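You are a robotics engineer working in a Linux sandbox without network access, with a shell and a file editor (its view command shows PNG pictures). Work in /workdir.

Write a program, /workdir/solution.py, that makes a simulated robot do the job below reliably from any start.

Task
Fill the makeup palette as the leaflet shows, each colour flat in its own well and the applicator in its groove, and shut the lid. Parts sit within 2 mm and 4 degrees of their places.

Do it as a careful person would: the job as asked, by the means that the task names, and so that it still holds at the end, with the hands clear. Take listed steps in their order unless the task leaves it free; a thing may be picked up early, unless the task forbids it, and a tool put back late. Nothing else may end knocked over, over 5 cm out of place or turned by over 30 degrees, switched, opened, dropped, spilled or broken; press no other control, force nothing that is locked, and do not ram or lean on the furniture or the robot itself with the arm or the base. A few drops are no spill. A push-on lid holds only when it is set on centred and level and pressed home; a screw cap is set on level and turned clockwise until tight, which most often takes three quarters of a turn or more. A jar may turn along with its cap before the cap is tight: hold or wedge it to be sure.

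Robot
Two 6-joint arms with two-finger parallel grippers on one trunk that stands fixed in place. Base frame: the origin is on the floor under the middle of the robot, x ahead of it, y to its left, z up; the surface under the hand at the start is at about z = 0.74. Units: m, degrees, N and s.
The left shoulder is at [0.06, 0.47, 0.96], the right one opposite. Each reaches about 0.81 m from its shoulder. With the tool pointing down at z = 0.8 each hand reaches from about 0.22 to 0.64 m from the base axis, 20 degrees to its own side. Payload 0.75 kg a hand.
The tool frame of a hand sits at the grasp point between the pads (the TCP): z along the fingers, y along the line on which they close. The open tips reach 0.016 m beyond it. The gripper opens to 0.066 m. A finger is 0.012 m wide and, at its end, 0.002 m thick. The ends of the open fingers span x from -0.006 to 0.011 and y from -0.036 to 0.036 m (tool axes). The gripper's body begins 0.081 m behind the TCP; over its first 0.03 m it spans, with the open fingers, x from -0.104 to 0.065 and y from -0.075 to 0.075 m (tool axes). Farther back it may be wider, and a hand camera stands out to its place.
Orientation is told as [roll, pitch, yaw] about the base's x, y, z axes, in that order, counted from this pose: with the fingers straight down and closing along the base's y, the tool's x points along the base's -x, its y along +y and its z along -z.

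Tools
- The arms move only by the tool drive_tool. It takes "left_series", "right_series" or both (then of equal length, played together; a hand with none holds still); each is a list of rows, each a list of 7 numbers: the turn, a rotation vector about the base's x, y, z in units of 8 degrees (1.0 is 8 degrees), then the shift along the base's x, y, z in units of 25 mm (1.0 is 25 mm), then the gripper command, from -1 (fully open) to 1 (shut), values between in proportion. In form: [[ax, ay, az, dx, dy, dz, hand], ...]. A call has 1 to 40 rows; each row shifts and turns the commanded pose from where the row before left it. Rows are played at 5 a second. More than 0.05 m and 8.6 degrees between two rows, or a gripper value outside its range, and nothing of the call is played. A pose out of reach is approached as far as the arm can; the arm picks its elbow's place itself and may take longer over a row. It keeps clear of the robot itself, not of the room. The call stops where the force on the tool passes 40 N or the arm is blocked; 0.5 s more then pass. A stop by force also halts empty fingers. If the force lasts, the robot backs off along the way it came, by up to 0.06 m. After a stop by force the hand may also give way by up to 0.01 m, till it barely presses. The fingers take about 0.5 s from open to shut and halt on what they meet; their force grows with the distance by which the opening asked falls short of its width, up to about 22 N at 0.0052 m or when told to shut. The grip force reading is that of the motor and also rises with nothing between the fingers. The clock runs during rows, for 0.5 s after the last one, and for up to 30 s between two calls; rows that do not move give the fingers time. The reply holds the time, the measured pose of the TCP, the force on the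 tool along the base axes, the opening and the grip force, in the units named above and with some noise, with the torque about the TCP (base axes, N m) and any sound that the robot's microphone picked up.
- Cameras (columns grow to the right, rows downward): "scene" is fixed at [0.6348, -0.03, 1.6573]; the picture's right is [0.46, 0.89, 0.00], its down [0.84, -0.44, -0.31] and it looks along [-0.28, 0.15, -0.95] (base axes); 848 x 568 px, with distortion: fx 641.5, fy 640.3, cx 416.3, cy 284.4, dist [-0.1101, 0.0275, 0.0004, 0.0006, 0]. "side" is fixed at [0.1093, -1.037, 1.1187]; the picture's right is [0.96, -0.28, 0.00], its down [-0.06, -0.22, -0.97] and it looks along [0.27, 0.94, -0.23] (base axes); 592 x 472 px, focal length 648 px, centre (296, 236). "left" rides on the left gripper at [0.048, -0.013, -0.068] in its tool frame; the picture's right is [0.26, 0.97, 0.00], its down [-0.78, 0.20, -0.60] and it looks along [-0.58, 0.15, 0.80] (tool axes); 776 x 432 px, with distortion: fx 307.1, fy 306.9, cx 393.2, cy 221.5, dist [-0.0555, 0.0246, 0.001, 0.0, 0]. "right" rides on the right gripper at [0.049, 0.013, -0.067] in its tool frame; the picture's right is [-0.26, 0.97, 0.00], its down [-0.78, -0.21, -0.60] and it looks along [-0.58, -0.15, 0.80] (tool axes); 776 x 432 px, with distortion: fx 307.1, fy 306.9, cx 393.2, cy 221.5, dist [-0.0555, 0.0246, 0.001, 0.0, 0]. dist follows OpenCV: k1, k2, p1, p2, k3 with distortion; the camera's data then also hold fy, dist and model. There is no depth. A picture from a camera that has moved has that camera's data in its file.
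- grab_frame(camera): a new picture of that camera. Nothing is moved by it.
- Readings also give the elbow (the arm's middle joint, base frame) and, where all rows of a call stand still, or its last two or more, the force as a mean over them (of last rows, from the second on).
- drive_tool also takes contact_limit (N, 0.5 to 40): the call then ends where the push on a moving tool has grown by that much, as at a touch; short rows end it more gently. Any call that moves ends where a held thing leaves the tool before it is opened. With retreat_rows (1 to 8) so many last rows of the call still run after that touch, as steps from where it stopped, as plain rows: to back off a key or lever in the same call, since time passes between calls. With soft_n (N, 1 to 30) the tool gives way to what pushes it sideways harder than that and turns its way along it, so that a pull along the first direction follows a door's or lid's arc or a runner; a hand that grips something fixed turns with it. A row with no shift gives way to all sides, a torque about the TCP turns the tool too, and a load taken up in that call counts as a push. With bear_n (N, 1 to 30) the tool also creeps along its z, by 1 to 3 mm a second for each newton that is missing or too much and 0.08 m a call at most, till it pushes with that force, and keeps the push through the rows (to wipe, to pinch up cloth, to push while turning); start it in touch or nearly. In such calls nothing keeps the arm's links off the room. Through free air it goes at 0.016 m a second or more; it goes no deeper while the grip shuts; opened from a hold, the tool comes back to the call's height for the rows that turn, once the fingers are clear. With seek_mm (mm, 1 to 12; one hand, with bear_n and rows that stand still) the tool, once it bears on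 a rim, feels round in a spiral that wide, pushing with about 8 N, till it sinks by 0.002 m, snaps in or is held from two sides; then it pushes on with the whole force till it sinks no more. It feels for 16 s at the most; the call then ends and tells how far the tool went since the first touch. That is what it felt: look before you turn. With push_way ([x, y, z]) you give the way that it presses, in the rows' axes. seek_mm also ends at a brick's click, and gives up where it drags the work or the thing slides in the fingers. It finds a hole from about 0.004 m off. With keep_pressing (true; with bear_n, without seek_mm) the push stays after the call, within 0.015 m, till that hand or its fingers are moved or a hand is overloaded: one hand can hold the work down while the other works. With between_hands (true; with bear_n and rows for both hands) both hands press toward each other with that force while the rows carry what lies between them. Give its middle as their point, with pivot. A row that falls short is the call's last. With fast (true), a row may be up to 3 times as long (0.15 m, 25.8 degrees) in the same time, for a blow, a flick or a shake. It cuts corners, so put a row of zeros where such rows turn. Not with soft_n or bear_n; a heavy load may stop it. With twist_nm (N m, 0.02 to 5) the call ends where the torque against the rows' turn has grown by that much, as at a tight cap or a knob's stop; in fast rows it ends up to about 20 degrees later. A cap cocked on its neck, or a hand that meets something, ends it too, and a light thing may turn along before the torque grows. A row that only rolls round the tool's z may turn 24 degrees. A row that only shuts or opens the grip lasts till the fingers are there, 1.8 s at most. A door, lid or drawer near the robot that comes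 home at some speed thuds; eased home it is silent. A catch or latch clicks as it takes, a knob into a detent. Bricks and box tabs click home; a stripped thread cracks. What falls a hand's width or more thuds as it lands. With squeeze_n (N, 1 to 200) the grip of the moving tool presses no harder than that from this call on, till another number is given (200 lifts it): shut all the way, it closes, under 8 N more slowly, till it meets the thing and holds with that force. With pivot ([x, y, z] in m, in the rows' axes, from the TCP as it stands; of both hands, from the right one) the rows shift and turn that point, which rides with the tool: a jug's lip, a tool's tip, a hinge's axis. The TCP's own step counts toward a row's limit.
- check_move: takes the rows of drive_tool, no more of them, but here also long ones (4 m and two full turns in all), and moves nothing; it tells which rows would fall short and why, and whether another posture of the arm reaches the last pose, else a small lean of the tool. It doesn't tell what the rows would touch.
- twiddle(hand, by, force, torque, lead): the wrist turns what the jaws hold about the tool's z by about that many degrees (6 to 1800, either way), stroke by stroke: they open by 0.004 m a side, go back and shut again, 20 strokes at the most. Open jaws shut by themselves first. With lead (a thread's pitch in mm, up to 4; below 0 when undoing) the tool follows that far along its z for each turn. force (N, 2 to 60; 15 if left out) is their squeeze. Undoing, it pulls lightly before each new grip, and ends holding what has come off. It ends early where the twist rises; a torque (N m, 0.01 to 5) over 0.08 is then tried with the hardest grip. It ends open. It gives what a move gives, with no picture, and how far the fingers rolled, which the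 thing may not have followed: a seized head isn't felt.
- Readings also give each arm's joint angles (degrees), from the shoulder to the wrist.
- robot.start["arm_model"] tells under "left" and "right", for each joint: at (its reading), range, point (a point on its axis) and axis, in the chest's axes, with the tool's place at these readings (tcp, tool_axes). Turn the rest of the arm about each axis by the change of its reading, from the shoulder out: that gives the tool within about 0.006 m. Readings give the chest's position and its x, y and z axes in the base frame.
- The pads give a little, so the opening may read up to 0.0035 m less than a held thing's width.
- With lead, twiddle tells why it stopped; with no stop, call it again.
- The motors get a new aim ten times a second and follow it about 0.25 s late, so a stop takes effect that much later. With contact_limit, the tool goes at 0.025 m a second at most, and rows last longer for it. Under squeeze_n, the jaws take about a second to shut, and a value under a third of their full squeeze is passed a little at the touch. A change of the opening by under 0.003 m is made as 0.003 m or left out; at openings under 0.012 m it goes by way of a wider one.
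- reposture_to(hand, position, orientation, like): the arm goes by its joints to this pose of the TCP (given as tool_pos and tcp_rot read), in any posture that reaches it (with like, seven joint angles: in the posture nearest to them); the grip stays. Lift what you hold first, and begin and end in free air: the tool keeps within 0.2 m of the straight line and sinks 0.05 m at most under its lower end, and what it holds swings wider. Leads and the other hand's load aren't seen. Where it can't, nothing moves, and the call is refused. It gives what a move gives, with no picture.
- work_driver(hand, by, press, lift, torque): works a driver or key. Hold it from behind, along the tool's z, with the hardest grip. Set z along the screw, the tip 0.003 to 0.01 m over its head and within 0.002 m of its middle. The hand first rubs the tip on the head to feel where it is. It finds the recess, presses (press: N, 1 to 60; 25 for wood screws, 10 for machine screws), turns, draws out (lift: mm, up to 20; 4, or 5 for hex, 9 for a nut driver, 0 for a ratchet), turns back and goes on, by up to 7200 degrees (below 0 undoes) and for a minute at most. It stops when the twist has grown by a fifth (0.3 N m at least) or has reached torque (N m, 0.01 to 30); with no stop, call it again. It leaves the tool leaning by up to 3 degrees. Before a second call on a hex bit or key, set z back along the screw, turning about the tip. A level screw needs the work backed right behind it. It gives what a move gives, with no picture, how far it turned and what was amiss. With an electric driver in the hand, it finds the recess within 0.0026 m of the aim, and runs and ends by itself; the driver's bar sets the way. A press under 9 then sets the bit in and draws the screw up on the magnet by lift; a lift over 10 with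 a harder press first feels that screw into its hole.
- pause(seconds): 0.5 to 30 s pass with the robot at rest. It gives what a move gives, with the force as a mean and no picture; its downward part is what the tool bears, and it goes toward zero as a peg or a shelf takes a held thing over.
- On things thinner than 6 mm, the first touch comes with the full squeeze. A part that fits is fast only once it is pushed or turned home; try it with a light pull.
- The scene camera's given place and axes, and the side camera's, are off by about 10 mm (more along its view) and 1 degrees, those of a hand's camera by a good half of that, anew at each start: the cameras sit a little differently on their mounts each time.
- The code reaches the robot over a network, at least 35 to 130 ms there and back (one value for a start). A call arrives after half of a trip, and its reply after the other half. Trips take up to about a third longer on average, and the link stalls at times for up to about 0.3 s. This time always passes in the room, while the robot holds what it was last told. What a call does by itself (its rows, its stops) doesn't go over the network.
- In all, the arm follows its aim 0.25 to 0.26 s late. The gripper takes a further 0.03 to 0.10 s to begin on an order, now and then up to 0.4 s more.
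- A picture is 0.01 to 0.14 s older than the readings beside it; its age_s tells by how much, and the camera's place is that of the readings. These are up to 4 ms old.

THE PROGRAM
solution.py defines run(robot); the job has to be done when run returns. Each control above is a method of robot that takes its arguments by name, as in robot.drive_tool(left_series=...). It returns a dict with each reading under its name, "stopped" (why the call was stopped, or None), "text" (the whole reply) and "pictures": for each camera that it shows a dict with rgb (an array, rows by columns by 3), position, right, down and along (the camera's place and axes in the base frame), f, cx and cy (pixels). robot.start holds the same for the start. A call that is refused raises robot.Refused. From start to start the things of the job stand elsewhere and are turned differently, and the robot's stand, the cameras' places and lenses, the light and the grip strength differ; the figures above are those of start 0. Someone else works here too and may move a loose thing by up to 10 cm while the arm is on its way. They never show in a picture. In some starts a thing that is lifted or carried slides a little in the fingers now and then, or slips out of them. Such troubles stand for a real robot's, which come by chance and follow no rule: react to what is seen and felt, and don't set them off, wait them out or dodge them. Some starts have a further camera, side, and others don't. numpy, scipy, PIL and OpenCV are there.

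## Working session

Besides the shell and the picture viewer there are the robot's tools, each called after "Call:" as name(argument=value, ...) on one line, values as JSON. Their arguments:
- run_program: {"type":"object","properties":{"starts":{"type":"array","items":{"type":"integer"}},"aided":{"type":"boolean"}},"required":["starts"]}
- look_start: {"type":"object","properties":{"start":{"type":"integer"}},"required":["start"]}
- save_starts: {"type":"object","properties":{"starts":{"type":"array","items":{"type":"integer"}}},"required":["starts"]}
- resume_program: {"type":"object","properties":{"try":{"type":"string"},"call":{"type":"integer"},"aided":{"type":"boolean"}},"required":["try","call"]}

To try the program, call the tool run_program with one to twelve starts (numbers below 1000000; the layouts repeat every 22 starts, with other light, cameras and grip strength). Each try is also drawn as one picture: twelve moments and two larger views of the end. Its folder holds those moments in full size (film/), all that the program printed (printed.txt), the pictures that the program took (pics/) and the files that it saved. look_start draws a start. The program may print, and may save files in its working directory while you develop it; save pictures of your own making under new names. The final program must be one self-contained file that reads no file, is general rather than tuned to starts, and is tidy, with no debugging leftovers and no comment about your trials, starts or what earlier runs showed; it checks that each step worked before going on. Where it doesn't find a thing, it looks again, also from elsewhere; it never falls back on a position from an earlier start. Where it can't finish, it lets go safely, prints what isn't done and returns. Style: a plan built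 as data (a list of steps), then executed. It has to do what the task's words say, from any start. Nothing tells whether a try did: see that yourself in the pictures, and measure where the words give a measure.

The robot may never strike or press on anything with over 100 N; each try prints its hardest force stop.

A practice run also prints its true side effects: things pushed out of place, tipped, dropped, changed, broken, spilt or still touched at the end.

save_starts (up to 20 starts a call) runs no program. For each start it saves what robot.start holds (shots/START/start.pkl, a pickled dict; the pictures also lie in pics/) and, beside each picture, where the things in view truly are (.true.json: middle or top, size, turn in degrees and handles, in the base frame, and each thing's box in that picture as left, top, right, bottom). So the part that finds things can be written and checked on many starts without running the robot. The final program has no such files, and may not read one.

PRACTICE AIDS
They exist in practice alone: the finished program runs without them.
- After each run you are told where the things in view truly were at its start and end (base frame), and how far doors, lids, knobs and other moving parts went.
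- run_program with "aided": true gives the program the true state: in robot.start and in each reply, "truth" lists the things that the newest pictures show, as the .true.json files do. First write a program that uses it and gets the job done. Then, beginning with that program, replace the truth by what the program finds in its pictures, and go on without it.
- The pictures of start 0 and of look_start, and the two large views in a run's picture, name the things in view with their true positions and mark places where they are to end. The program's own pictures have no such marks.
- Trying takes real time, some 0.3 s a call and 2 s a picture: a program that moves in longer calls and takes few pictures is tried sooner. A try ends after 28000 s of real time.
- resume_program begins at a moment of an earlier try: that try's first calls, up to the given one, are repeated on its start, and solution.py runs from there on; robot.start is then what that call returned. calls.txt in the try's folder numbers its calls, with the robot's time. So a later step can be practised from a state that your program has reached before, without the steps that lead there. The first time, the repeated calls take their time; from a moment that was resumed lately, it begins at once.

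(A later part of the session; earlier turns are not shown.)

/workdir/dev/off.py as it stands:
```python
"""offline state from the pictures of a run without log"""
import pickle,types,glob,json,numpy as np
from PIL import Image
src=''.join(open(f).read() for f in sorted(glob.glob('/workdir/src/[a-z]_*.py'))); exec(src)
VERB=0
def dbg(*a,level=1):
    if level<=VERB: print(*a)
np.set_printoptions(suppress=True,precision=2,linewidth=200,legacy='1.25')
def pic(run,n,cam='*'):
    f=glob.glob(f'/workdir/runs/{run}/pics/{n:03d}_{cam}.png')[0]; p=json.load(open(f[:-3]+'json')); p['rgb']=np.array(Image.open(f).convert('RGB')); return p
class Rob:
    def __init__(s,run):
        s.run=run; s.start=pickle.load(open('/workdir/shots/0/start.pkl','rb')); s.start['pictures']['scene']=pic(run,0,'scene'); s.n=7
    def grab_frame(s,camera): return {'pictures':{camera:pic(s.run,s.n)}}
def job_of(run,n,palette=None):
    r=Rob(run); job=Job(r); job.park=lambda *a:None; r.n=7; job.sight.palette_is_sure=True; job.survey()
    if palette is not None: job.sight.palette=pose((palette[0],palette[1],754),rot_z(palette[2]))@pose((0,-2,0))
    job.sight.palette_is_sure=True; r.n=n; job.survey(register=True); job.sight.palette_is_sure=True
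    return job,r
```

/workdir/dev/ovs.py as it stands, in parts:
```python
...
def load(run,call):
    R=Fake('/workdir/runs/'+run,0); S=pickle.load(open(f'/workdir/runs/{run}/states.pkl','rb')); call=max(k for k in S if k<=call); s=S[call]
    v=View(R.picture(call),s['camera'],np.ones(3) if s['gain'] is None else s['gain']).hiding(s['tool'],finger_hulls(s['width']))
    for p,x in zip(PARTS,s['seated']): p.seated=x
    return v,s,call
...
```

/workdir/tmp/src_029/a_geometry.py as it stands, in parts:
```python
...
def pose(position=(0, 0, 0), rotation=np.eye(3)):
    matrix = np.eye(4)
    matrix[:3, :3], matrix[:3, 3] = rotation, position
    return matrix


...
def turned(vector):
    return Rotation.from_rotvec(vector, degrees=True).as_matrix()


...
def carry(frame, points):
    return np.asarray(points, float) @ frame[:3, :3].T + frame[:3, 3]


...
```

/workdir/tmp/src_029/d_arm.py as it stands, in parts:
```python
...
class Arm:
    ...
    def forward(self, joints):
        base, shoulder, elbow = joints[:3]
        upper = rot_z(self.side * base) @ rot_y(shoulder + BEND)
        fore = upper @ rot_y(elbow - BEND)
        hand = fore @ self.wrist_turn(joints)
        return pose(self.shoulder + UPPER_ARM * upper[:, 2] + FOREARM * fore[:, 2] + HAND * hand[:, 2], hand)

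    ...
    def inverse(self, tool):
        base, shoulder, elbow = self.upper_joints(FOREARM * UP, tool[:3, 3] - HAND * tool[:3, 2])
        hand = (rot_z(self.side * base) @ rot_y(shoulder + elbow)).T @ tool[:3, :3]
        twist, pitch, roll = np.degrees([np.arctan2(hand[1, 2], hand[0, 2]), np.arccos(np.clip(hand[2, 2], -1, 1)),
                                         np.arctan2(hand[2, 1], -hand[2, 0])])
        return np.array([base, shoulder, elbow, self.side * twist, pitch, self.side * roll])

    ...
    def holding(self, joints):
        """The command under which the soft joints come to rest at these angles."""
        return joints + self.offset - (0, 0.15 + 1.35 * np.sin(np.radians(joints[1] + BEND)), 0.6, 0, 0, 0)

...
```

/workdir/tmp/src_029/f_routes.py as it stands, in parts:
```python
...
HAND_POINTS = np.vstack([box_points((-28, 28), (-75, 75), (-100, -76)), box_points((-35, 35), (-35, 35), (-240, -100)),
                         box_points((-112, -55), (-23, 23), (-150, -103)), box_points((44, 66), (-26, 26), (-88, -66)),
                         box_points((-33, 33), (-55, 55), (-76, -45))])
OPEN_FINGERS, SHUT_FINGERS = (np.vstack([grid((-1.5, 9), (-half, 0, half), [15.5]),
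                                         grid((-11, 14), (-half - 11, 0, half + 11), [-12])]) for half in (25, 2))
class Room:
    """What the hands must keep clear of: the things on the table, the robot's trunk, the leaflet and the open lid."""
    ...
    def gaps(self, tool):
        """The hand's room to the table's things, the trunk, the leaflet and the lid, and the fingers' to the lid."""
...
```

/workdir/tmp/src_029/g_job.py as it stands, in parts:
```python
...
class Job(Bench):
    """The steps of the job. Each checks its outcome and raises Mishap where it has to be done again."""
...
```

```bash
cd /workdir && cat dev/hook.py | head -60; python3 - <<'E'
import pickle
S=pickle.load(open('runs/030_start114/states.pkl','rb'))
print(type(S),len(S)); 
x=S[0] if isinstance(S,list) else list(S.items())[0]
print(type(x)); print(str(x)[:600])
L=pickle.load(open('runs/030_start114/log.pkl','rb'))
for i in range(1043,1051):
    m,k,d=L[i]; print(i,m,d.get('right_joint angles'),d.get('right_tool_pos'),d.get('right_ft_force'),d.get('right_elbow'),len(k.get('right_series',[])) if k else None)
    t=d.get('truth')
    if t: print('   truth',[ (e.get('name'),e.get('middle'),e.get('now')) for e in t if 'palette' in e.get('name','')][:3])
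E
```

```text
import pickle as _pickle, time as _time, traceback as _tb
_LOG=[]
def dbg(*a,level=1):
    if a[0]=='truth':
        p=a[1]; n=p.name if p.half==STICK else p.name+(' eyeshadow pan' if p.half==ROUND else ' pan'); T=ROBOT.truth
        if n not in T or 'makeup palette' not in T: return
        w=T['makeup palette']; W=pose(np.array(w['centre'][:2]+[.754])*1000,rot_z(w['yaw']))@pose((0,-2,0))
        a=('TRUTH',n,carry(inv(W@p.well),np.array(T[n]['centre'])*1000+[0,0,4]),'tilt',T[n].get('tilt'),'yaw',T[n].get('yaw',0)-w['yaw'],'palette',w['centre'],w['yaw'])
    line=f'[{len(ROBOT.log)-1}] '+' '.join(str(x) for x in a); _LOG.append(('  ' if level>1 else '')+line)
    if a[0]=='MISHAP' and 'Traceback' in a[1]: print(line); raise SystemExit
class _Logged:
    def __init__(s,r):
        s._r=r; s.start=r.start; s.Refused=r.Refused; s.log=[('start',{},r.start)]; s.truth={}
        s._note(r.start)
    def _note(s,rep):
        for t in rep.get('truth',[]) or []: s.truth[t['name']]=t
    def __getattr__(s,n):
        f=getattr(s._r,n)
        def g(**k):
            rep=f(**k); s._note(rep)
            d={a:b for a,b in rep.items() if a!='text' or rep.get('stopped') or 'heard' in b or 'sound' in b or 'short' in b or 'microphone' in b}
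            if d.get('pictures'): d['pictures']={c:{a:b for a,b in p.items() if a!='rgb'} for c,p in d['pictures'].items()}
            s.log.append((n,k,d))
            if 'text' in d and n!='grab_frame': dbg('TEXT',[l for l in d['text'].split('\n') if not l.startswith(('left_','right_','chest','time_s','truth'))])
            return rep
        return g
_STATES={}; _shoot=Sight.shoot
def _hook(self,arm):
    shot=_shoot(self,arm)
    _STATES[len(ROBOT.log)-1]=dict(width=shot.width,camera=arm.camera_at(shot.joints),tool=arm.tool_at(shot.joints),palette=None if self.palette is None else self.palette.copy(),seated=[p.seated for p in self.parts],poses=[p.pose for p in self.parts],gain=self.gains.get(arm.name),arm=arm.name)
    return shot
Sight.shoot=_hook
_run=run
def run(robot):
    global ROBOT
    ROBOT=r=_Logged(robot); np.set_printoptions(suppress=True,precision=2,linewidth=200,legacy='1.25')
    try: _run(r)
    except SystemExit: pass
    except Exception: dbg(_tb.format_exc())
    finally:
        r.log[0]=('start',{},{**robot.start,'pictures':{c:{a:b for a,b in p.items() if a!='rgb'} for c,p in robot.start['pictures'].items()}})
        _pickle.dump(r.log,open('log.pkl','wb')); _pickle.dump(_STATES,open('states.pkl','wb')); open('debug.txt','w').write('\n'.join(_LOG)); print('calls',len(r.log),'cpu',round(_time.process_time(),1))
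<class 'dict'> 241
<class 'tuple'>
(8, {'width': 23.900000000000002, 'camera': array([[-6.81381169e-01, -7.28901951e-01, -6.64954795e-02,
         4.31915004e+02],
       [-7.22985740e-01,  6.56113988e-01,  2.16347073e-01,
        -1.84158827e+02],
       [-1.14067189e-01,  1.95490105e-01, -9.74049432e-01,
         9.59214089e+02],
       [ 0.00000000e+00,  0.00000000e+00,  0.00000000e+00,
         1.00000000e+00]]), 'tool': array([[ 7.77714694e-01, -5.00000000e-01,  3.80998497e-01,
         4.26600000e+02],
       [-4.49013788e-01, -8.66025404e-01, -2.19969585e-01,
        -1.66900000e+02],
       [ 4.39939170e-01, -3.62401572
1043 drive_tool [5.5, 35.1, 0.0, 104.7, 47.3, 49.2, 57.9] [0.4679, -0.3192, 0.7758] [-5.6, -0.3, -1.0] [0.2799, -0.449, 1.1713] 2
   truth [('makeup palette', None, None), ('palette lid', None, 114.8)]
1044 drive_tool [5.5, 35.1, 0.0, 104.7, 47.2, 49.2, 57.9] [0.4681, -0.3194, 0.7759] [-2.4, 0.2, 0.3] [0.2799, -0.449, 1.1713] 4
   truth [('makeup palette', None, None), ('palette lid', None, 114.8)]
1045 drive_tool [5.5, 31.3, 0.0, 105.8, 46.5, 49.8, 58.6] [0.4697, -0.3194, 0.8001] [8.7, 0.8, -6.5] [0.2662, -0.4502, 1.185] 10
   truth [('makeup palette', None, None), ('palette lid', None, 114.8)]
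1046 drive_tool [21.0, 11.1, 0.0, 138.2, 38.5, 61.5, 52.9] [0.2071, -0.2962, 0.8327] [0.4, -4.5, 2.8] [0.1691, -0.4282, 1.2429] 40
   truth [('makeup palette', None, None), ('palette lid', None, 114.8)]
1047 drive_tool [30.2, 34.1, 0.0, 102.9, 44.2, 63.6, 46.1] [0.3332, -0.1666, 0.8035] [-10.7, -10.7, 8.2] [0.248, -0.3612, 1.175] 26
   truth [('makeup palette', None, None), ('palette lid', None, 104.8)]
1048 reposture_to [30.2, 34.0, 0.0, 102.9, 44.1, 63.8, 46.1] [0.333, -0.1667, 0.8038] [-3.4, -1.6, -0.1] [0.248, -0.3612, 1.175] 0
   truth [('makeup palette', None, None), ('palette lid', None, 104.7)]
1049 drive_tool [5.6, 31.8, 0.0, 104.6, 45.2, 51.4, 61.0] [0.4692, -0.3187, 0.8005] [-5.4, 0.7, 2.7] [0.2682, -0.45, 1.184] 30
   truth [('makeup palette', None, None), ('palette lid', None, 104.7)]
1050 drive_tool [5.4, 33.1, 0.0, 105.3, 46.3, 50.2, 59.3] [0.4663, -0.3203, 0.7883] [-0.5, 1.2, 3.7] [0.2731, -0.4501, 1.179] 6
   truth [('makeup palette', None, None), ('palette lid', None, 104.7)]
```

```bash
cd /workdir && grep -h "TEXT" runs/0*/debug.txt | grep -i "reach\|short" | cut -c1-230 | sed 's/^\[[0-9]*\]//' | sort | uniq -c | sort -rn | head -40; grep -l "fell short" runs/02[89]*/printed.txt; python3 - <<'E'
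import pickle
L=pickle.load(open('/workdir/runs/030_start114/log.pkl','rb'))
d=L[1046][2]; print({k:v for k,v in d.items() if k not in('truth','pictures','text')}); print(d['text'][:500])
E
```

```text
      2  TEXT ['right hand would fall short: row 1, 2, 3, 4, 5, 6, 7, 8, 9, 10, 11, 12, 13, 14, 15, 16, 17, 18, 19, 20, 21, 22, 23 (row 1: joint 6 at its end (1 is at the shoulder); short by 0.052 m and 54.0 degrees; no clear posture 
      2  TEXT ['right hand would fall short: row 1, 2, 3, 4, 5, 6, 7, 8, 9, 10, 11, 12, 13, 14, 15, 16, 17, 18, 19, 20, 21, 22, 23 (row 1: joint 6 at its end (1 is at the shoulder); short by 0.04 m and 52.0 degrees; no clear posture r
      1  TEXT ['right hand would fall short: row 14, 15, 16, 17, 18, 19, 20, 21, 22, 23 (row 14: joint 4 at its end (1 is at the shoulder); short by 0.011 m and 1.0 degrees; no clear posture reaches the last pose from here)']
      1  TEXT ['right hand would fall short: row 1, 2, 3, 4, 5, 6, 7, 8, 9, 10, 11, 12, 14, 15, 16, 17, 18, 19, 20, 21, 22, 23 (row 1: joint 6 at its end (1 is at the shoulder); short by 0.002 m and 5.0 degrees; no clear posture reach
      1  TEXT ['right hand would fall short: row 1, 2, 3, 4, 5, 6, 7, 8, 9, 10, 11, 12, 13, 14, 15, 16, 17, 18, 19, 20, 21, 22, 23 (row 1: joint 6 at its end (1 is at the shoulder); short by 0.171 m and 74.0 degrees; no clear posture 
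      1  TEXT ['right hand would fall short: row 1, 2, 3, 4, 5, 6, 7, 8, 9, 10, 11, 12, 13, 14, 15, 16, 17, 18, 19, 20, 21, 22, 23 (row 1: joint 6 at its end (1 is at the shoulder); short by 0.119 m and 78.0 degrees; no clear posture 
      1  TEXT ['right hand would fall short: row 1, 2, 3, 4, 5, 6, 7, 8, 9, 10, 11, 12, 13, 14, 15, 16, 17, 18, 19, 20, 21, 22, 23 (row 1: joint 6 at its end (1 is at the shoulder); short by 0.114 m and 39.0 degrees; no clear posture 
      1  TEXT ['right hand would fall short: row 1, 2, 3, 4, 5, 6, 7, 8, 9, 10, 11, 12, 13, 14, 15, 16, 17, 18, 19, 20, 21, 22, 23 (row 1: joint 6 at its end (1 is at the shoulder); short by 0.095 m and 47.0 degrees; no clear posture 
      1  TEXT ['right hand would fall short: row 1, 2, 3, 4, 5, 6, 7, 8, 9, 10, 11, 12, 13, 14, 15, 16, 17, 18, 19, 20, 21, 22, 23 (row 1: joint 6 at its end (1 is at the shoulder); short by 0.091 m and 46.0 degrees; no clear posture 
      1  TEXT ['right hand would fall short: row 1, 2, 3, 4, 5, 6, 7, 8, 9, 10, 11, 12, 13, 14, 15, 16, 17, 18, 19, 20, 21, 22, 23 (row 1: joint 6 at its end (1 is at the shoulder); short by 0.079 m and 80.0 degrees; no clear posture 
      1  TEXT ['right hand would fall short: row 1, 2, 3, 4, 5, 6, 7, 8, 9, 10, 11, 12, 13, 14, 15, 16, 17, 18, 19, 20, 21, 22, 23 (row 1: joint 6 at its end (1 is at the shoulder); short by 0.068 m and 50.0 degrees; no clear posture 
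      1  TEXT ['right hand would fall short: row 1, 2, 3, 4, 5, 6, 7, 8, 9, 10, 11, 12, 13, 14, 15, 16, 17, 18, 19, 20, 21, 22, 23 (row 1: joint 6 at its end (1 is at the shoulder); short by 0.064 m and 82.0 degrees; no clear posture 
      1  TEXT ['right hand would fall short: row 1, 2, 3, 4, 5, 6, 7, 8, 9, 10, 11, 12, 13, 14, 15, 16, 17, 18, 19, 20, 21, 22, 23 (row 1: joint 6 at its end (1 is at the shoulder); short by 0.061 m and 49.0 degrees; no clear posture 
      1  TEXT ['right hand would fall short: row 1, 2, 3, 4, 5, 6, 7, 8, 9, 10, 11, 12, 13, 14, 15, 16, 17, 18, 19, 20, 21, 22, 23 (row 1: joint 6 at its end (1 is at the shoulder); short by 0.059 m and 73.0 degrees; no clear posture 
      1  TEXT ['right hand would fall short: row 1, 2, 3, 4, 5, 6, 7, 8, 9, 10, 11, 12, 13, 14, 15, 16, 17, 18, 19, 20, 21, 22, 23 (row 1: joint 6 at its end (1 is at the shoulder); short by 0.057 m and 54.0 degrees; no clear posture 
      1  TEXT ['right hand would fall short: row 1, 2, 3, 4, 5, 6, 7, 8, 9, 10, 11, 12, 13, 14, 15, 16, 17, 18, 19, 20, 21, 22, 23 (row 1: joint 6 at its end (1 is at the shoulder); short by 0.057 m and 30.0 degrees; no clear posture 
      1  TEXT ['right hand would fall short: row 1, 2, 3, 4, 5, 6, 7, 8, 9, 10, 11, 12, 13, 14, 15, 16, 17, 18, 19, 20, 21, 22, 23 (row 1: joint 6 at its end (1 is at the shoulder); short by 0.052 m and 82.0 degrees; no clear posture 
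      1  TEXT ['right hand would fall short: row 1, 2, 3, 4, 5, 6, 7, 8, 9, 10, 11, 12, 13, 14, 15, 16, 17, 18, 19, 20, 21, 22, 23 (row 1: joint 6 at its end (1 is at the shoulder); short by 0.044 m and 52.0 degrees; no clear posture 
      1  TEXT ['right hand would fall short: row 1, 2, 3, 4, 5, 6, 7, 8, 9, 10, 11, 12, 13, 14, 15, 16, 17, 18, 19, 20, 21, 22, 23 (row 1: joint 6 at its end (1 is at the shoulder); short by 0.043 m and 41.0 degrees; no clear posture 
      1  TEXT ['right hand would fall short: row 1, 2, 3, 4, 5, 6, 7, 8, 9, 10, 11, 12, 13, 14, 15, 16, 17, 18, 19, 20, 21, 22, 23 (row 1: joint 6 at its end (1 is at the shoulder); short by 0.041 m and 39.0 degrees; no clear posture 
      1  TEXT ['right hand would fall short: row 1, 2, 3, 4, 5, 6, 7, 8, 9, 10, 11, 12, 13, 14, 15, 16, 17, 18, 19, 20, 21, 22, 23 (row 1: joint 6 at its end (1 is at the shoulder); short by 0.036 m and 83.0 degrees; no clear posture 
      1  TEXT ['right hand would fall short: row 1, 2, 3, 4, 5, 6, 7, 8, 9, 10, 11, 12, 13, 14, 15, 16, 17, 18, 19, 20, 21, 22, 23 (row 1: joint 6 at its end (1 is at the shoulder); short by 0.028 m and 17.0 degrees; no clear posture 
      1  TEXT ['right hand would fall short: row 1, 2, 3, 4, 5, 6, 7, 8, 9, 10, 11, 12, 13, 14, 15, 16, 17, 18, 19, 20, 21, 22, 23 (row 1: joint 6 at its end (1 is at the shoulder); short by 0.025 m and 80.0 degrees; no clear posture 
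      1  TEXT ['right hand would fall short: row 1, 2, 3, 4, 5, 6, 7, 8, 9, 10, 11, 12, 13, 14, 15, 16, 17, 18, 19, 20, 21, 22, 23 (row 1: joint 6 at its end (1 is at the shoulder); short by 0.023 m and 16.0 degrees; no clear posture 
      1  TEXT ['right hand would fall short: row 1, 2, 3, 4, 5, 6, 7, 8, 9, 10, 11, 12, 13, 14, 15, 16, 17, 18, 19, 20, 21, 22, 23 (row 1: joint 6 at its end (1 is at the shoulder); short by 0.022 m and 76.0 degrees; no clear posture 
      1  TEXT ['right hand would fall short: row 1, 2, 3, 4, 5, 6, 7, 8, 9, 10, 11, 12, 13, 14, 15, 16, 17, 18, 19, 20, 21, 22, 23 (row 1: joint 6 at its end (1 is at the shoulder); short by 0.019 m and 50.0 degrees; no clear posture 
      1  TEXT ['right hand would fall short: row 1, 2, 3, 4, 5, 6, 7, 8, 9, 10, 11, 12, 13, 14, 15, 16, 17, 18, 19, 20, 21, 22, 23 (row 1: joint 6 at its end (1 is at the shoulder); short by 0.018 m and 14.0 degrees; no clear posture 
      1  TEXT ['right hand would fall short: row 1, 2, 3, 4, 5, 6, 7, 8, 9, 10, 11, 12, 13, 14, 15, 16, 17, 18, 19, 20, 21, 22, 23 (row 1: joint 6 at its end (1 is at the shoulder); short by 0.017 m and 49.0 degrees; no clear posture 
      1  TEXT ['right hand would fall short: row 1, 2, 3, 4, 5, 6, 7, 8, 9, 10, 11, 12, 13, 14, 15, 16, 17, 18, 19, 20, 21, 22, 23 (row 1: joint 6 at its end (1 is at the shoulder); short by 0.017 m and 43.0 degrees; no clear posture 
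      1  TEXT ['right hand would fall short: row 1, 2, 3, 4, 5, 6, 7, 8, 9, 10, 11, 12, 13, 14, 15, 16, 17, 18, 19, 20, 21, 22, 23 (row 1: joint 6 at its end (1 is at the shoulder); short by 0.016 m and 8.0 degrees; no clear posture r
      1  TEXT ['right hand would fall short: row 1, 2, 3, 4, 5, 6, 7, 8, 9, 10, 11, 12, 13, 14, 15, 16, 17, 18, 19, 20, 21, 22, 23 (row 1: joint 6 at its end (1 is at the shoulder); short by 0.016 m and 46.0 degrees; no clear posture 
      1  TEXT ['right hand would fall short: row 1, 2, 3, 4, 5, 6, 7, 8, 9, 10, 11, 12, 13, 14, 15, 16, 17, 18, 19, 20, 21, 22, 23 (row 1: joint 6 at its end (1 is at the shoulder); short by 0.006 m and 11.0 degrees; no clear posture 
      1  TEXT ['right hand would fall short: row 1, 2, 3, 4, 5, 6, 7, 8, 9, 10, 11, 12, 13, 14, 15, 16, 17, 18, 19, 20, 21, 22, 23 (row 1: joint 4 at its end (1 is at the shoulder); short by 0.063 m and 34.0 degrees; no clear posture 
      1  TEXT ['right hand would fall short: row 1, 2, 3, 4, 5, 6, 11, 12, 13, 14, 15, 16, 17, 18, 19, 20, 21, 22, 23 (row 1: joint 6 at its end (1 is at the shoulder); short by 0.123 m and 40.0 degrees; no clear posture reaches the l
      1  TEXT ["right hand would fall short: row 14, 15, 16, 17, 18, 19, 20, 21, 22, 23 (row 14: the arm would meet the robot's body; short by 0.005 m and 0.0 degrees; no clear posture reaches the last pose from here)"]
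      1  TEXT ["right hand would fall short: row 13, 14, 15, 16, 17, 18, 19, 20, 21, 22, 23 (row 13: the arm would meet the robot's body; short by 0.012 m and 0.0 degrees; no clear posture reaches the last pose from here)"]
      1  TEXT ["right hand would fall short: row 13, 14, 15, 16, 17, 18, 19, 20, 21, 22, 23 (row 13: the arm would meet the robot's body; short by 0.006 m and 0.0 degrees; no clear posture reaches the last pose from here)"]
      1  TEXT ["right hand would fall short: row 13, 14, 15, 16, 17, 18, 19, 20, 21, 22, 23 (row 13: the arm would meet the robot's body; short by 0.005 m and 0.0 degrees; no clear posture reaches the last pose from here)"]
      1  TEXT ["right hand out of reach, approached as far as the arm can: row 29 (row 29: the arm would meet the robot's body; short by 0.011 m and 4.0 degrees)", "right joints allow a turn about the tool's z of: [120.0, -220.0]"]
      1  TEXT ["right hand out of reach, approached as far as the arm can: row 23 (row 23: the arm would meet the robot's body; short by 0.005 m and 0.0 degrees)", "right joints allow a turn about the tool's z of: [240.0, -100.0]"]
runs/029_start114/printed.txt
{'stopped': None, 'time_s': 2058.9, 'left_tool_pos': [0.2585, 0.4778, 0.9929], 'left_tcp_rot': [2.4, -0.1, -4.3], 'left_ft_force': [0.3, 0.2, 0.1], 'left_moment': [0.02, -0.03, -0.02], 'left_width': 0.0322, 'left_grip_force': 0.0, 'left_joint angles': [0.1, -29.7, 0.0, 130.8, -2.4, 78.7, -3.8], 'left_elbow': [-0.0369, 0.4699, 1.2501], 'right_tool_pos': [0.2071, -0.2962, 0.8327], 'right_tcp_rot': [-18.9, 36.4, -66.3], 'right_ft_force': [0.4, -4.5, 2.8], 'right_moment': [-0.08, -0.19, -0.15], 'right_width': 0.0246, 'right_grip_force': 32.5, 'right_joint angles': [21.0, 11.1, 0.0, 138.2, 38.5, 61.5, 52.9], 'right_elbow': [0.1691,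 -0.4282, 1.2429], 'right hand out of reach, approached as far as the arm can': "row 29 (row 29: the arm would meet the robot's body; short by 0.011 m and 4.0 degrees)", "right joints allow a turn about the tool's z of": [120.0, -220.0], 'chest position': [-0.0, -0.0, 0.96], 'chest axes': [[1.0, 0.0, 0.0], [0.0, 1.0, 0.0], [0.0, 0.0, 1.0]]}
time_s: 2058.9
left_tool_pos: [0.2585, 0.4778, 0.9929]
left_tcp_rot: [2.4, -0.1, -4.3]
left_ft_force: [0.3, 0.2, 0.1]
left_moment: [0.02, -0.03, -0.02]
left_width: 0.0322
left_grip_force: 0.0
left_joint angles: [0.1, -29.7, 0.0, 130.8, -2.4, 78.7, -3.8]
left_elbow: [-0.0369, 0.4699, 1.2501]
right_tool_pos: [0.2071, -0.2962, 0.8327]
right_tcp_rot: [-18.9, 36.4, -66.3]
right_ft_force: [0.4, -4.5, 2.8]
right_moment: [-0.08, -0.19, -0.15]
right_width: 0.0246
right_grip_force: 32.5
right_joint angles
```

```bash
cd /workdir && cat > tmp/r1.py <<'E'
exec(open('/workdir/dev/off.py').read())
run='/workdir/runs/030_start114'
L=pickle.load(open(run+'/log.pkl','rb')); S=pickle.load(open(run+'/states.pkl','rb'))
r=types.SimpleNamespace(start=L[0][2]); job=Job(r); arm=job.arms[1]
arm.reading=L[1046][2]
T=arm.tool; print(arm.joints); print(T)
h=carry(T,HAND_POINTS); f=carry(T,OPEN_FINGERS)
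print('hand', h[np.maximum(h[:,0]-170,h[:,2]-835).argsort()[:5]]); print('fing',f[f[:,0].argsort()[:3]])
print(Room().gaps(T)); print('wrist',carry(T,(0,0,-200)))
# commanded poses of the rows
arm.reading=L[1045][2]; C=arm.forward(arm.holding(arm.joints))
for i,row in enumerate(L[1046][1]['right_series']):
    C=pose(C[:3,3]+25*np.array(row[3:6]),turned(8*np.array(row[:3]))@C[:3,:3])
    if i>=22: 
        h=carry(C,HAND_POINTS)
        print(i+1,C[:3,3],arm.inverse(C),Room().gaps(C)[:2], h[np.maximum(h[:,0]-170,h[:,2]-835).argmin()], h[(np.hypot(h[:,0]-60,abs(h[:,1])-470)).argmin()])
E
python3 tmp/r1.py
```

```text
[ 21.13  11.09 138.26  38.44  61.49  52.99]
[[  -0.32    0.79   -0.52  207.1 ]
 [   0.74    0.56    0.38 -296.2 ]
 [   0.59   -0.26   -0.76  832.7 ]
 [   0.      0.      0.      1.  ]]
hand [[ 197.88 -368.39  861.72]
 [ 193.61 -358.66  869.56]
 [ 206.01 -349.92  865.46]
 [ 201.74 -340.19  873.29]
 [ 205.98 -374.34  873.53]]
fing [[ 176.37 -297.52  832.76]
 [ 179.76 -305.26  826.52]
 [ 180.43 -310.51  859.53]]
[79.05 27.88   inf   inf   inf]
wrist [ 311.55 -372.98  985.  ]
23 [ 282.86 -329.55  838.56] [  7.18   8.8  136.67  42.49  55.75  55.84] [93.8  62.47] [ 232.47 -409.42  895.72] [ 232.47 -409.42  895.72]
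24 [ 267.15 -323.67  837.97] [  9.16   8.66 137.65  41.82  56.86  55.29] [91.45 57.94] [ 227.94 -356.9   887.49] [ 222.99 -406.51  896.06]
25 [ 247.85 -318.01  831.45] [ 11.55  10.31 138.37  41.06  58.05  54.75] [81.3  45.68] [ 215.68 -364.18  875.35] [ 212.48 -403.39  891.82]
26 [ 232.11 -311.26  831.16] [ 14.37  10.62 138.78  40.29  59.31  54.13] [79.12 37.33] [ 207.33 -370.22  867.93] [ 204.86 -399.22  892.04]
27 [ 216.95 -304.05  830.9 ] [ 17.62  11.18 138.81  39.49  60.62  53.49] [77.05 31.48] [ 201.48 -375.05  860.19] [ 198.67 -394.11  892.05]
28 [ 209.36 -293.74  832.57] [ 21.24  11.8  137.46  38.68  61.99  52.82] [78.37 30.56] [ 200.56 -366.14  861.22] [ 199.61 -385.67  892.9 ]
29 [ 196.26 -285.36  832.73] [ 25.07  12.63 136.68  37.84  63.39  52.13] [77.23 26.18] [ 194.93 -358.35  861.18] [ 196.39 -377.98  892.78]
30 [ 184.81 -276.75  832.91] [ 28.94  13.64 135.48  36.98  64.82  51.43] [76.36 25.99] [ 190.96 -349.64  860.99] [ 194.75 -369.16  892.46]
31 [ 175.33 -268.06  833.1 ] [ 32.66  14.78 133.9   36.12  66.28  50.73] [75.79 25.66] [ 188.64 -340.19  860.66] [ 194.59 -359.43  891.97]
32 [ 168.1  -259.42  833.3 ] [ 36.04  16.   132.02  35.26  67.75  50.01] [75.48 25.23] [ 187.95 -330.26  860.23] [ 188.3  -341.33  900.23]
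33 [ 163.28 -250.93  833.5 ] [ 38.94  17.28 129.89  34.4   69.22  49.31] [75.15 24.74] [ 188.9  -320.17  859.74] [ 182.3  -324.4   908.61]
34 [ 160.97 -242.67  833.7 ] [ 41.29  18.6  127.57  33.55  70.69  48.6 ] [74.35 24.22] [ 191.49 -310.17  859.22] [ 176.9  -308.87  917.14]
35 [ 161.13 -234.69  833.9 ] [ 43.1   19.93 125.1   32.71  72.15  47.91] [73.83 25.72] [ 195.72 -300.49  858.68] [ 172.38 -294.81  925.8 ]
36 [ 163.61 -227.02  834.1 ] [ 44.38  21.28 122.53  31.89  73.59  47.23] [73.57 27.88] [ 197.28 -271.72  862.88] [ 178.   -287.44  925.35]
37 [ 168.19 -219.67  834.29] [ 45.21  22.62 119.87  31.09  75.    46.57] [73.58 30.98] [ 199.93 -161.11  865.98] [ 185.07 -280.43  924.89]
38 [ 174.52 -212.67  834.47] [ 45.66  23.95 117.16  30.31  76.36  45.94] [73.83 34.  ] [ 203.35 -202.32  869.  ] [ 193.35 -273.82  924.41]
39 [ 182.26 -206.01  834.64] [ 45.83  25.27 114.42  29.56  77.68  45.32] [74.33 37.33] [ 207.33 -161.39  871.25] [ 202.55 -267.64  923.94]
40 [ 193.56 -200.93  834.8 ] [ 45.25  26.57 111.67  28.84  78.95  44.74] [75.05 42.55] [ 211.36 -137.73  877.55] [ 214.33 -263.3   923.48]
```

```bash
cd /workdir && grep -v "^  " runs/030_start114/debug.txt | grep -n "blue\|overturned\|MISHAP\|grip\|again" | cut -c1-210 | tail -90
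```

```text
110:[636] part overturned pan 0.95 found [-1.72  1.12 -6.13] lean 0.0 z 758.0
111:[636] grasp overturned pan left [  1.  40. 340.] [  0.  47. 210.] 28.6 [390. 280. 757.]
112:[658] grip [-1.66 -0.54 -0.24] now [-3.06  0.58 -1.31] width 0.0
113:[658] MISHAP Mishap('the overturned pan is not squarely between the fingers')
114:[668] lie blue 0.24 18 [-0.82  0.87 -1.42 -3.46 -2.56  0.01] highest -0.4
115:[668] TRUTH blue eyeshadow pan [ -29.98 -189.19    2.  ] tilt 180 yaw 109.0 palette [0.481, -0.126, 0.748] -171.0
117:[670] blue None
119:[691] grasp overturned pan right [ 1. 40. 70.] [  0.  47. 290.] 29.0 [ 330. -160.  757.]
120:[722] grip [-1.24 -0.74 -0.3 ] now [-0.73 -0.54 -0.71] width 0.0
121:[722] MISHAP Mishap('the overturned pan is not squarely between the fingers')
122:[730] lie blue 0.28 21 [-0.35  0.85 -0.81 -6.21 -2.8  -0.02] highest 0.7
123:[730] TRUTH blue eyeshadow pan [ -30.13 -190.18    2.  ] tilt 180 yaw 103.0 palette [0.481, -0.126, 0.748] -171.0
125:[733] blue None
127:[754] grasp overturned pan right [ 1. 40. 30.] [  0.  47. 120.] 33.2 [ 290. -300.  757.]
128:[758] grasp overturned pan right [ 1. 40. 30.] [  0.  47. 120.] 33.0 [ 290. -300.  757.]
129:[785] grip [-1.14 -0.55 -0.53] now [-2.13 -0.55 -1.4 ] width 0.0
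130:[785] MISHAP Mishap('the overturned pan is not squarely between the fingers')
134:[807] grip [-0.25  0.02 -0.5 ] now [-0.66 -1.21 -2.  ] width 24.6
146:[857] grip [-0.85 -0.27 -0.46] now [-1.59  0.13 -0.86] width 24.4
149:[892] grip [0.61 0.81 0.14] now [ 1.04  1.68 -0.22] width 24.6
160:[939] grip [ 0.04 -1.89  1.3 ] now [ 1.31 -3.48  3.27] width 24.8
163:[983] grip [ 0.8  -0.83  0.79] now [1.32 0.16 0.67] width 24.4
176:[1044] grip [-1.06  0.02 -0.05] now [-1.08 -0.19 -1.04] width 24.6
178:[1047] MISHAP Mishap('the right arm fell short')
182:[1083] grip [ 1.59  0.06 -0.04] now [-3.31 -0.6  -2.14] width 24.6
185:[1118] grip [-0.3  -0.59  0.34] now [ 0.04 -1.63  0.16] width 42.8
195:[1149] blue None
197:[1167] grip [-1.33  0.28 -0.27] now [-1.64  0.04 -0.57] width 24.6
205:[1210] grip [ 1.68  0.62 -0.41] now [ 2.2   1.2  -0.27] width 24.6
214:[1254] grip [ 0.71 -0.3   0.12] now [ 1.02  0.16 -0.84] width 6.2
223:[1281] blue None
226:[1282] blue None
228:[1303] grasp overturned pan left [  1.  40. 290.] [ 0. 47. 80.] 34.7 [290. 160. 757.]
229:[1307] part overturned pan 0.92 found [ 0.9   2.64 -7.71] lean 0.0 z 756.1
230:[1307] grasp overturned pan left [  1.  40. 290.] [ 0. 47. 80.] 34.8 [290. 160. 757.]
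231:[1324] again [-0.78  0.75 -4.25] [-0.59  1.51 -5.03]
232:[1339] again [ 0.01  0.6  -4.33] [-0.39  1.57 -5.26]
233:[1352] again [-1.89  0.05 -3.92] [-1.43  0.74 -4.82]
234:[1353] MISHAP Mishap("the fingers don't get round the overturned pan")
236:[1363] lie blue 0.38 29 [-0.76  0.91 -1.26 -6.11 -3.66  0.01] highest 0.3
237:[1363] TRUTH blue eyeshadow pan [ -22.81 -172.39    2.  ] tilt 180 yaw 102.0 palette [0.5, -0.109, 0.748] -166.0
239:[1366] blue None
241:[1387] grasp overturned pan left [  1.  40. 340.] [  0.  47. 170.] 37.1 [290. 160. 757.]
242:[1391] part overturned pan 0.95 found [-1.54  0.62 -6.29] lean 0.0 z 757.7
243:[1391] grasp overturned pan left [  1.  40. 340.] [  0.  47. 170.] 37.1 [290. 160. 757.]
244:[1409] grip [ 0.59 -0.36 -0.34] now [-1.48 -0.31 -4.01] width 0.0
245:[1409] MISHAP Mishap('the overturned pan is not squarely between the fingers')
247:[1420] lie blue 0.32 24 [-0.72  0.5  -0.93 -3.42 -4.57  0.06] highest 0.4
248:[1420] TRUTH blue eyeshadow pan [ -17.97 -161.23    2.  ] tilt 180 yaw 86.0 palette [0.5, -0.109, 0.748] -166.0
250:[1423] blue None
252:[1444] grasp overturned pan right [ 1. 40. 80.] [  0.  47. 270.] 39.5 [ 330. -240.  757.]
253:[1448] grasp overturned pan right [ 1. 40. 80.] [  0.  47. 270.] 39.3 [ 330. -240.  757.]
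254:[1466] grip [-0.05  0.09  0.45] now [0.33 0.48 0.49] width 0.0
255:[1466] MISHAP Mishap('the overturned pan is not squarely between the fingers')
257:[1477] lie blue 0.3 23 [-0.91  0.71 -0.77 -5.52 -5.01 -0.03] highest 0.9
258:[1477] TRUTH blue eyeshadow pan [ -17.97 -161.23    2.  ] tilt 180 yaw 86.0 palette [0.5, -0.109, 0.748] -166.0
260:[1480] blue None
262:[1501] grasp overturned pan right [ 1. 40. 20.] [  0.  47. 160.] 42.0 [310. -80. 757.]
263:[1519] grip [-0.96 -0.13  0.21] now [-1.44  0.27 -1.31] width 0.0
264:[1519] MISHAP Mishap('the overturned pan is not squarely between the fingers')
266:[1530] lie blue 0.34 26 [-1.07  0.81 -1.1  -6.75 -4.92 -0.05] highest 0.8
267:[1530] TRUTH blue eyeshadow pan [ -17.97 -161.23    2.  ] tilt 180 yaw 86.0 palette [0.5, -0.109, 0.748] -166.0
269:[1533] blue None
271:[1554] grasp overturned pan left [  1.  40. 340.] [  0.  47. 250.] 44.5 [530. 260. 757.]
272:[1558] grasp overturned pan left [  1.  40. 340.] [  0.  47. 250.] 44.4 [530. 260. 757.]
273:[1576] grip [ 0.31 -0.53  0.77] now [-1.5  -0.88 -0.79] width 0.0
274:[1576] MISHAP Mishap('the overturned pan is not squarely between the fingers')
276:[1587] lie blue 0.33 25 [-1.    0.82 -1.23 -5.92 -5.14  0.  ] highest 0.5
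277:[1587] TRUTH blue eyeshadow pan [ -17.73 -160.26    2.  ] tilt 180 yaw 86.0 palette [0.5, -0.109, 0.748] -166.0
279:[1590] blue None
281:[1611] grasp overturned pan right [  1.  40. 100.] [  0.  47. 330.] 45.9 [ 350. -160.  757.]
282:[1615] grasp overturned pan left [  1.  40. 291.] [ 0. 47. 40.] 47.0 [370. 200. 757.]
283:[1648] again [-1.02  1.06 -3.83] [-1.81  2.64 -5.73]
284:[1680] again [-1.3   1.13 -3.7 ] [-0.34  1.97 -4.47]
285:[1712] again [-0.53  0.28 -2.93] [-0.64  1.22 -4.03]
286:[1713] MISHAP Mishap("the fingers don't get round the overturned pan")
288:[1723] lie blue 0.34 26 [-1.    0.56 -0.8  -5.41 -6.27  0.01] highest 1.1
289:[1723] TRUTH blue eyeshadow pan [ -17.24 -162.44    2.  ] tilt 180 yaw 86.0 palette [0.5, -0.109, 0.748] -166.0
291:[1725] blue None
293:[1746] grasp overturned pan right [ 1. 40. 70.] [  0.  47. 330.] 48.1 [ 350. -160.  757.]
294:[1764] again [-0.05  0.86  1.32] [1.3  0.66 1.6 ]
295:[1778] grip [-1.93 -0.45  0.18] now [-1.7  -2.65 -1.68] width 0.0
296:[1778] MISHAP Mishap('the overturned pan is not squarely between the fingers')
298:[1789] lie blue 0.36 27 [-1.    0.35 -0.29 -4.44 -7.65 -0.01] highest 1.7
299:[1789] TRUTH blue eyeshadow pan [ -17.24 -162.44    2.  ] tilt 180 yaw 86.0 palette [0.5, -0.109, 0.748] -166.0
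301:[1792] blue None
303:[1813] grasp overturned pan left [ 1. 40. 20.] [  0.  47. 210.] 51.0 [390. 200. 757.]
304:[1817] part overturned pan 0.87 found [-0.6  -1.07 -6.37] lean 0.0 z 757.7
305:[1817] grasp overturned pan left [ 1. 40. 20.] [  0.  47. 210.] 51.0 [390. 200. 757.]
306:[1822] MISHAP Mishap("the overturned pan doesn't lie as it seemed to")
```

```bash
cd /workdir && grep -v "^  " runs/030_start125/debug.txt | grep -n -A3 "highlighter\|pressed\|release" | grep -A60 "grasp highlighter" | cut -c1-200 | head -90
```

```text
104:[455] grasp highlighter right [ 1. 26. 95.] [  1.  26. 180.] 9.6 [ 370. -120.  748.]
105-[475] grip [-0.27  0.36  0.77] now [-0.39  0.05 -0.78] width 24.8
106-[491] set down [ 0.17  0.7  -0.13]
107:[493] grasp highlighter left [  1.  26. 270.] [  1.  26. 174.] 5.9 [359.64  89.92 757.11]
108-[510] grip [ 1.16 -1.35  0.58] now [ 1.71 -3.58  3.56] width 42.9
109:[523] pressed: free 0.3 at [ 0.97 -0.58 -0.41]
110:[523] TRUTH highlighter pan [-0.89 -1.81  8.  ] tilt 0 yaw -180.0 palette [0.402, 0.027, 0.748] 84.0
111:[525] at release: [ 0.18  1.74 -0.28]
112:[525] TRUTH highlighter pan [ 1.   -0.61  8.  ] tilt 1 yaw -181.0 palette [0.402, 0.027, 0.748] 84.0
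113:[536] pressed: free 0.2 at [ 0.28  0.61 -1.09]
114:[536] TRUTH highlighter pan [ 1.   -0.61  7.  ] tilt 1 yaw -180.0 palette [0.402, 0.027, 0.748] 84.0
115:[538] at release: [-1.18  0.99 -0.8 ]
116:[538] TRUTH highlighter pan [0.89 0.39 7.  ] tilt 0 yaw -181.0 palette [0.402, 0.027, 0.748] 84.0
117:[549] pressed: free 0.2 at [-0.23  0.62 -0.77]
118:[549] TRUTH highlighter pan [-0.1   0.28  8.  ] tilt 0 yaw -180.0 palette [0.402, 0.027, 0.748] 84.0
119:[551] at release: [-0.92  0.63 -0.71]
120:[551] TRUTH highlighter pan [0.89 0.39 7.  ] tilt 1 yaw -181.0 palette [0.402, 0.027, 0.748] 84.0
121:[570] pressed: free 0.2 at [ 0.93  0.67 -0.39]
122:[570] TRUTH highlighter pan [ 1.1 -1.6  8. ] tilt 1 yaw -180.0 palette [0.402, 0.027, 0.748] 84.0
123:[572] at release: [ 1.4   1.15 -0.72]
124:[572] TRUTH highlighter pan [ 1.1 -1.6  7. ] tilt 1 yaw -180.0 palette [0.402, 0.027, 0.748] 84.0
125:[572] MISHAP Mishap("the highlighter doesn't go into its well")
126-[585] set down [-0.86  1.12  0.08]
127-[591] scene palette 0.95 [ 0.82 -0.09  0.52 -0.08 -0.03 -0.35]
128:[591] grasp highlighter left [  1.  26. 270.] [  1.  26. 174.] 7.2 [359.65  89.53 757.04]
129-[606] grip [ 0.58 -1.44 -0.13] now [ 0.96 -3.08  3.27] width 42.9
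130:[623] pressed: free 0.5 at [-0.18 -0.69 -0.47]
131:[623] TRUTH highlighter pan [-0.99 -0.82  8.  ] tilt 1 yaw -180.0 palette [0.402, 0.027, 0.748] 84.0
132:[625] at release: [-0.99 -4.19  0.78]
133:[625] TRUTH highlighter pan [-4.08 -0.13  9.  ] tilt 1 yaw -181.0 palette [0.402, 0.027, 0.748] 84.0
134:[635] pressed: free 0.5 at [-0.62  0.7  -0.52]
135:[635] TRUTH highlighter pan [-0.1   0.28  8.  ] tilt 0 yaw -180.0 palette [0.402, 0.027, 0.748] 84.0
136:[637] at release: [-1.57 -1.46  0.24]
137:[637] TRUTH highlighter pan [-2.2   1.07  9.  ] tilt 1 yaw -180.0 palette [0.402, 0.027, 0.748] 84.0
138:[646] pressed: free 0.5 at [ 0.07 -0.22 -0.65]
139:[646] TRUTH highlighter pan [ 0.   -0.71  8.  ] tilt 0 yaw -180.0 palette [0.402, 0.027, 0.748] 84.0
140:[648] at release: [-1.69 -1.11 -0.85]
141:[648] TRUTH highlighter pan [-2.2   1.07  8.  ] tilt 1 yaw -181.0 palette [0.402, 0.027, 0.748] 84.0
142:[656] pressed: free 0.5 at [-0.67 -0.36 -0.71]
143:[656] TRUTH highlighter pan [-1.1   0.18  8.  ] tilt 1 yaw -180.0 palette [0.402, 0.027, 0.748] 84.0
144:[658] at release: [-2.14 -1.94 -0.6 ]
145:[658] TRUTH highlighter pan [-2.2   1.07  8.  ] tilt 1 yaw -180.0 palette [0.402, 0.027, 0.748] 84.0
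146:[658] MISHAP Mishap("the highlighter doesn't go into its well")
147-[670] set down [-1.32  0.62 -0.36]
148-[676] scene palette 0.95 [ 1.01  0.07  0.47 -0.02 -0.09 -0.32]
149:[676] grasp highlighter left [  1.  26. 270.] [  1.  26. 174.] 8.5 [359.71  89.36 757.08]
150-[686] again [ 4.   -5.26  3.24] [ 3.98 -5.12  3.25]
151-[692] again [ 1.77 -3.79  3.45] [ 1.7  -3.26  3.45]
152-[700] grip [ 2.5  -3.99  3.54] now [ 2.26 -5.42  3.53] width 42.9
153:[714] pressed: free 0.2 at [-0.23  0.63 -0.84]
154:[714] TRUTH highlighter pan [0.89 0.39 7.  ] tilt 0 yaw -180.0 palette [0.402, 0.027, 0.748] 84.0
155:[716] at release: [-1.83  1.44 -0.16]
156:[716] TRUTH highlighter pan [0.79 1.38 8.  ] tilt 0 yaw -181.0 palette [0.402, 0.027, 0.748] 84.0
157:[736] pressed: free 0.2 at [ 0.34 -0.9  -0.54]
158:[736] TRUTH highlighter pan [-0.99 -0.82  8.  ] tilt 1 yaw -180.0 palette [0.402, 0.027, 0.748] 84.0
159:[738] at release: [ 0.56 -2.94 -0.77]
160:[738] TRUTH highlighter pan [-2.98 -1.02  8.  ] tilt 2 yaw -180.0 palette [0.402, 0.027, 0.748] 84.0
161:[749] pressed: free 0.2 at [ 0.18 -0.19 -0.34]
162:[749] TRUTH highlighter pan [ 0.   -0.71  8.  ] tilt 1 yaw -180.0 palette [0.402, 0.027, 0.748] 84.0
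163:[751] at release: [ 1.32 -0.95 -0.56]
164:[751] TRUTH highlighter pan [-0.89 -1.81  8.  ] tilt 1 yaw -181.0 palette [0.402, 0.027, 0.748] 84.0
165:[762] pressed: free 0.3 at [ 0.19  0.38 -0.4 ]
166:[762] TRUTH highlighter pan [ 0.   -0.71  8.  ] tilt 1 yaw -180.0 palette [0.402, 0.027, 0.748] 84.0
167:[764] at release: [ 0.17  0.72 -0.77]
168:[764] TRUTH highlighter pan [ 0.   -0.71  8.  ] tilt 1 yaw -181.0 palette [0.402, 0.027, 0.748] 84.0
169:[764] MISHAP Mishap("the highlighter doesn't go into its well")
170-[780] set down [ 0.41  0.09 -0.11]
171-[786] scene palette 0.96 [ 0.88  0.01  0.77 -0.18 -0.01 -0.35]
172:[786] grasp highlighter right [ 1. 26.  1.] [ 1. 26. 30.] 12.8 [530.   0. 748.]
173-[802] grip [-0.38 -0.3  -0.43] now [-0.49 -0.83 -0.72] width 24.8
174-[814] set down [-1.03 -0.03 -0.36]
175:[816] grasp highlighter left [  1.  26. 300.] [  1.  26. 174.] 3.1 [359.61  89.49 757.04]
176-[830] again [ 3.79 -3.16  3.95] [ 3.93 -3.05  3.94]
177-[834] again [ 4.17 -2.84  0.95] [ 5.53 -3.93  3.74]
178-[840] grip [ 4.31 -3.93  3.94] now [ 4.85 -4.7   3.93] width 42.9
179:[862] pressed: free -0.1 at [ 0.84  0.24 -0.21]
180:[862] TRUTH highlighter pan [ 0.11 -1.71  8.  ] tilt 0 yaw -180.0 palette [0.402, 0.027, 0.748] 84.0
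181:[864] at release: [-1.07  1.08  0.03]
182:[864] TRUTH highlighter pan [0.79 1.38 8.  ] tilt 0 yaw -181.0 palette [0.402, 0.027, 0.748] 84.0
183:[881] pressed: free -0.1 at [ 0.07  1.12 -0.35]
184:[881] TRUTH highlighter pan [ 1.   -0.61  8.  ] tilt 1 yaw -180.0 palette [0.402, 0.027, 0.748] 84.0
185:[883] at release: [ 0.11  2.64 -0.12]
186:[883] TRUTH highlighter pan [ 2.99 -0.4   8.  ] tilt 0 yaw -181.0 palette [0.402, 0.026, 0.748] 84.0
187:[896] pressed: free -0.1 at [ 0.48 -1.17 -0.4 ]
188:[896] TRUTH highlighter pan [ 0.   -0.71  8.  ] tilt 0 yaw -180.0 palette [0.402, 0.026, 0.748] 84.0
189:[898] at release: [ 0.66  0.99 -0.31]
190:[898] TRUTH highlighter pan [ 1.99 -0.5   8.  ] tilt 1 yaw -180.0 palette [0.402, 0.026, 0.748] 84.0
191:[918] pressed: free -0.1 at [ 0.71 -0.49 -0.12]
192:[918] TRUTH highlighter pan [ 0.   -0.71  8.  ] tilt 1 yaw -180.0 palette [0.402, 0.026, 0.748] 84.0
193:[920] at release: [ 6.05 -1.49  0.72]
```

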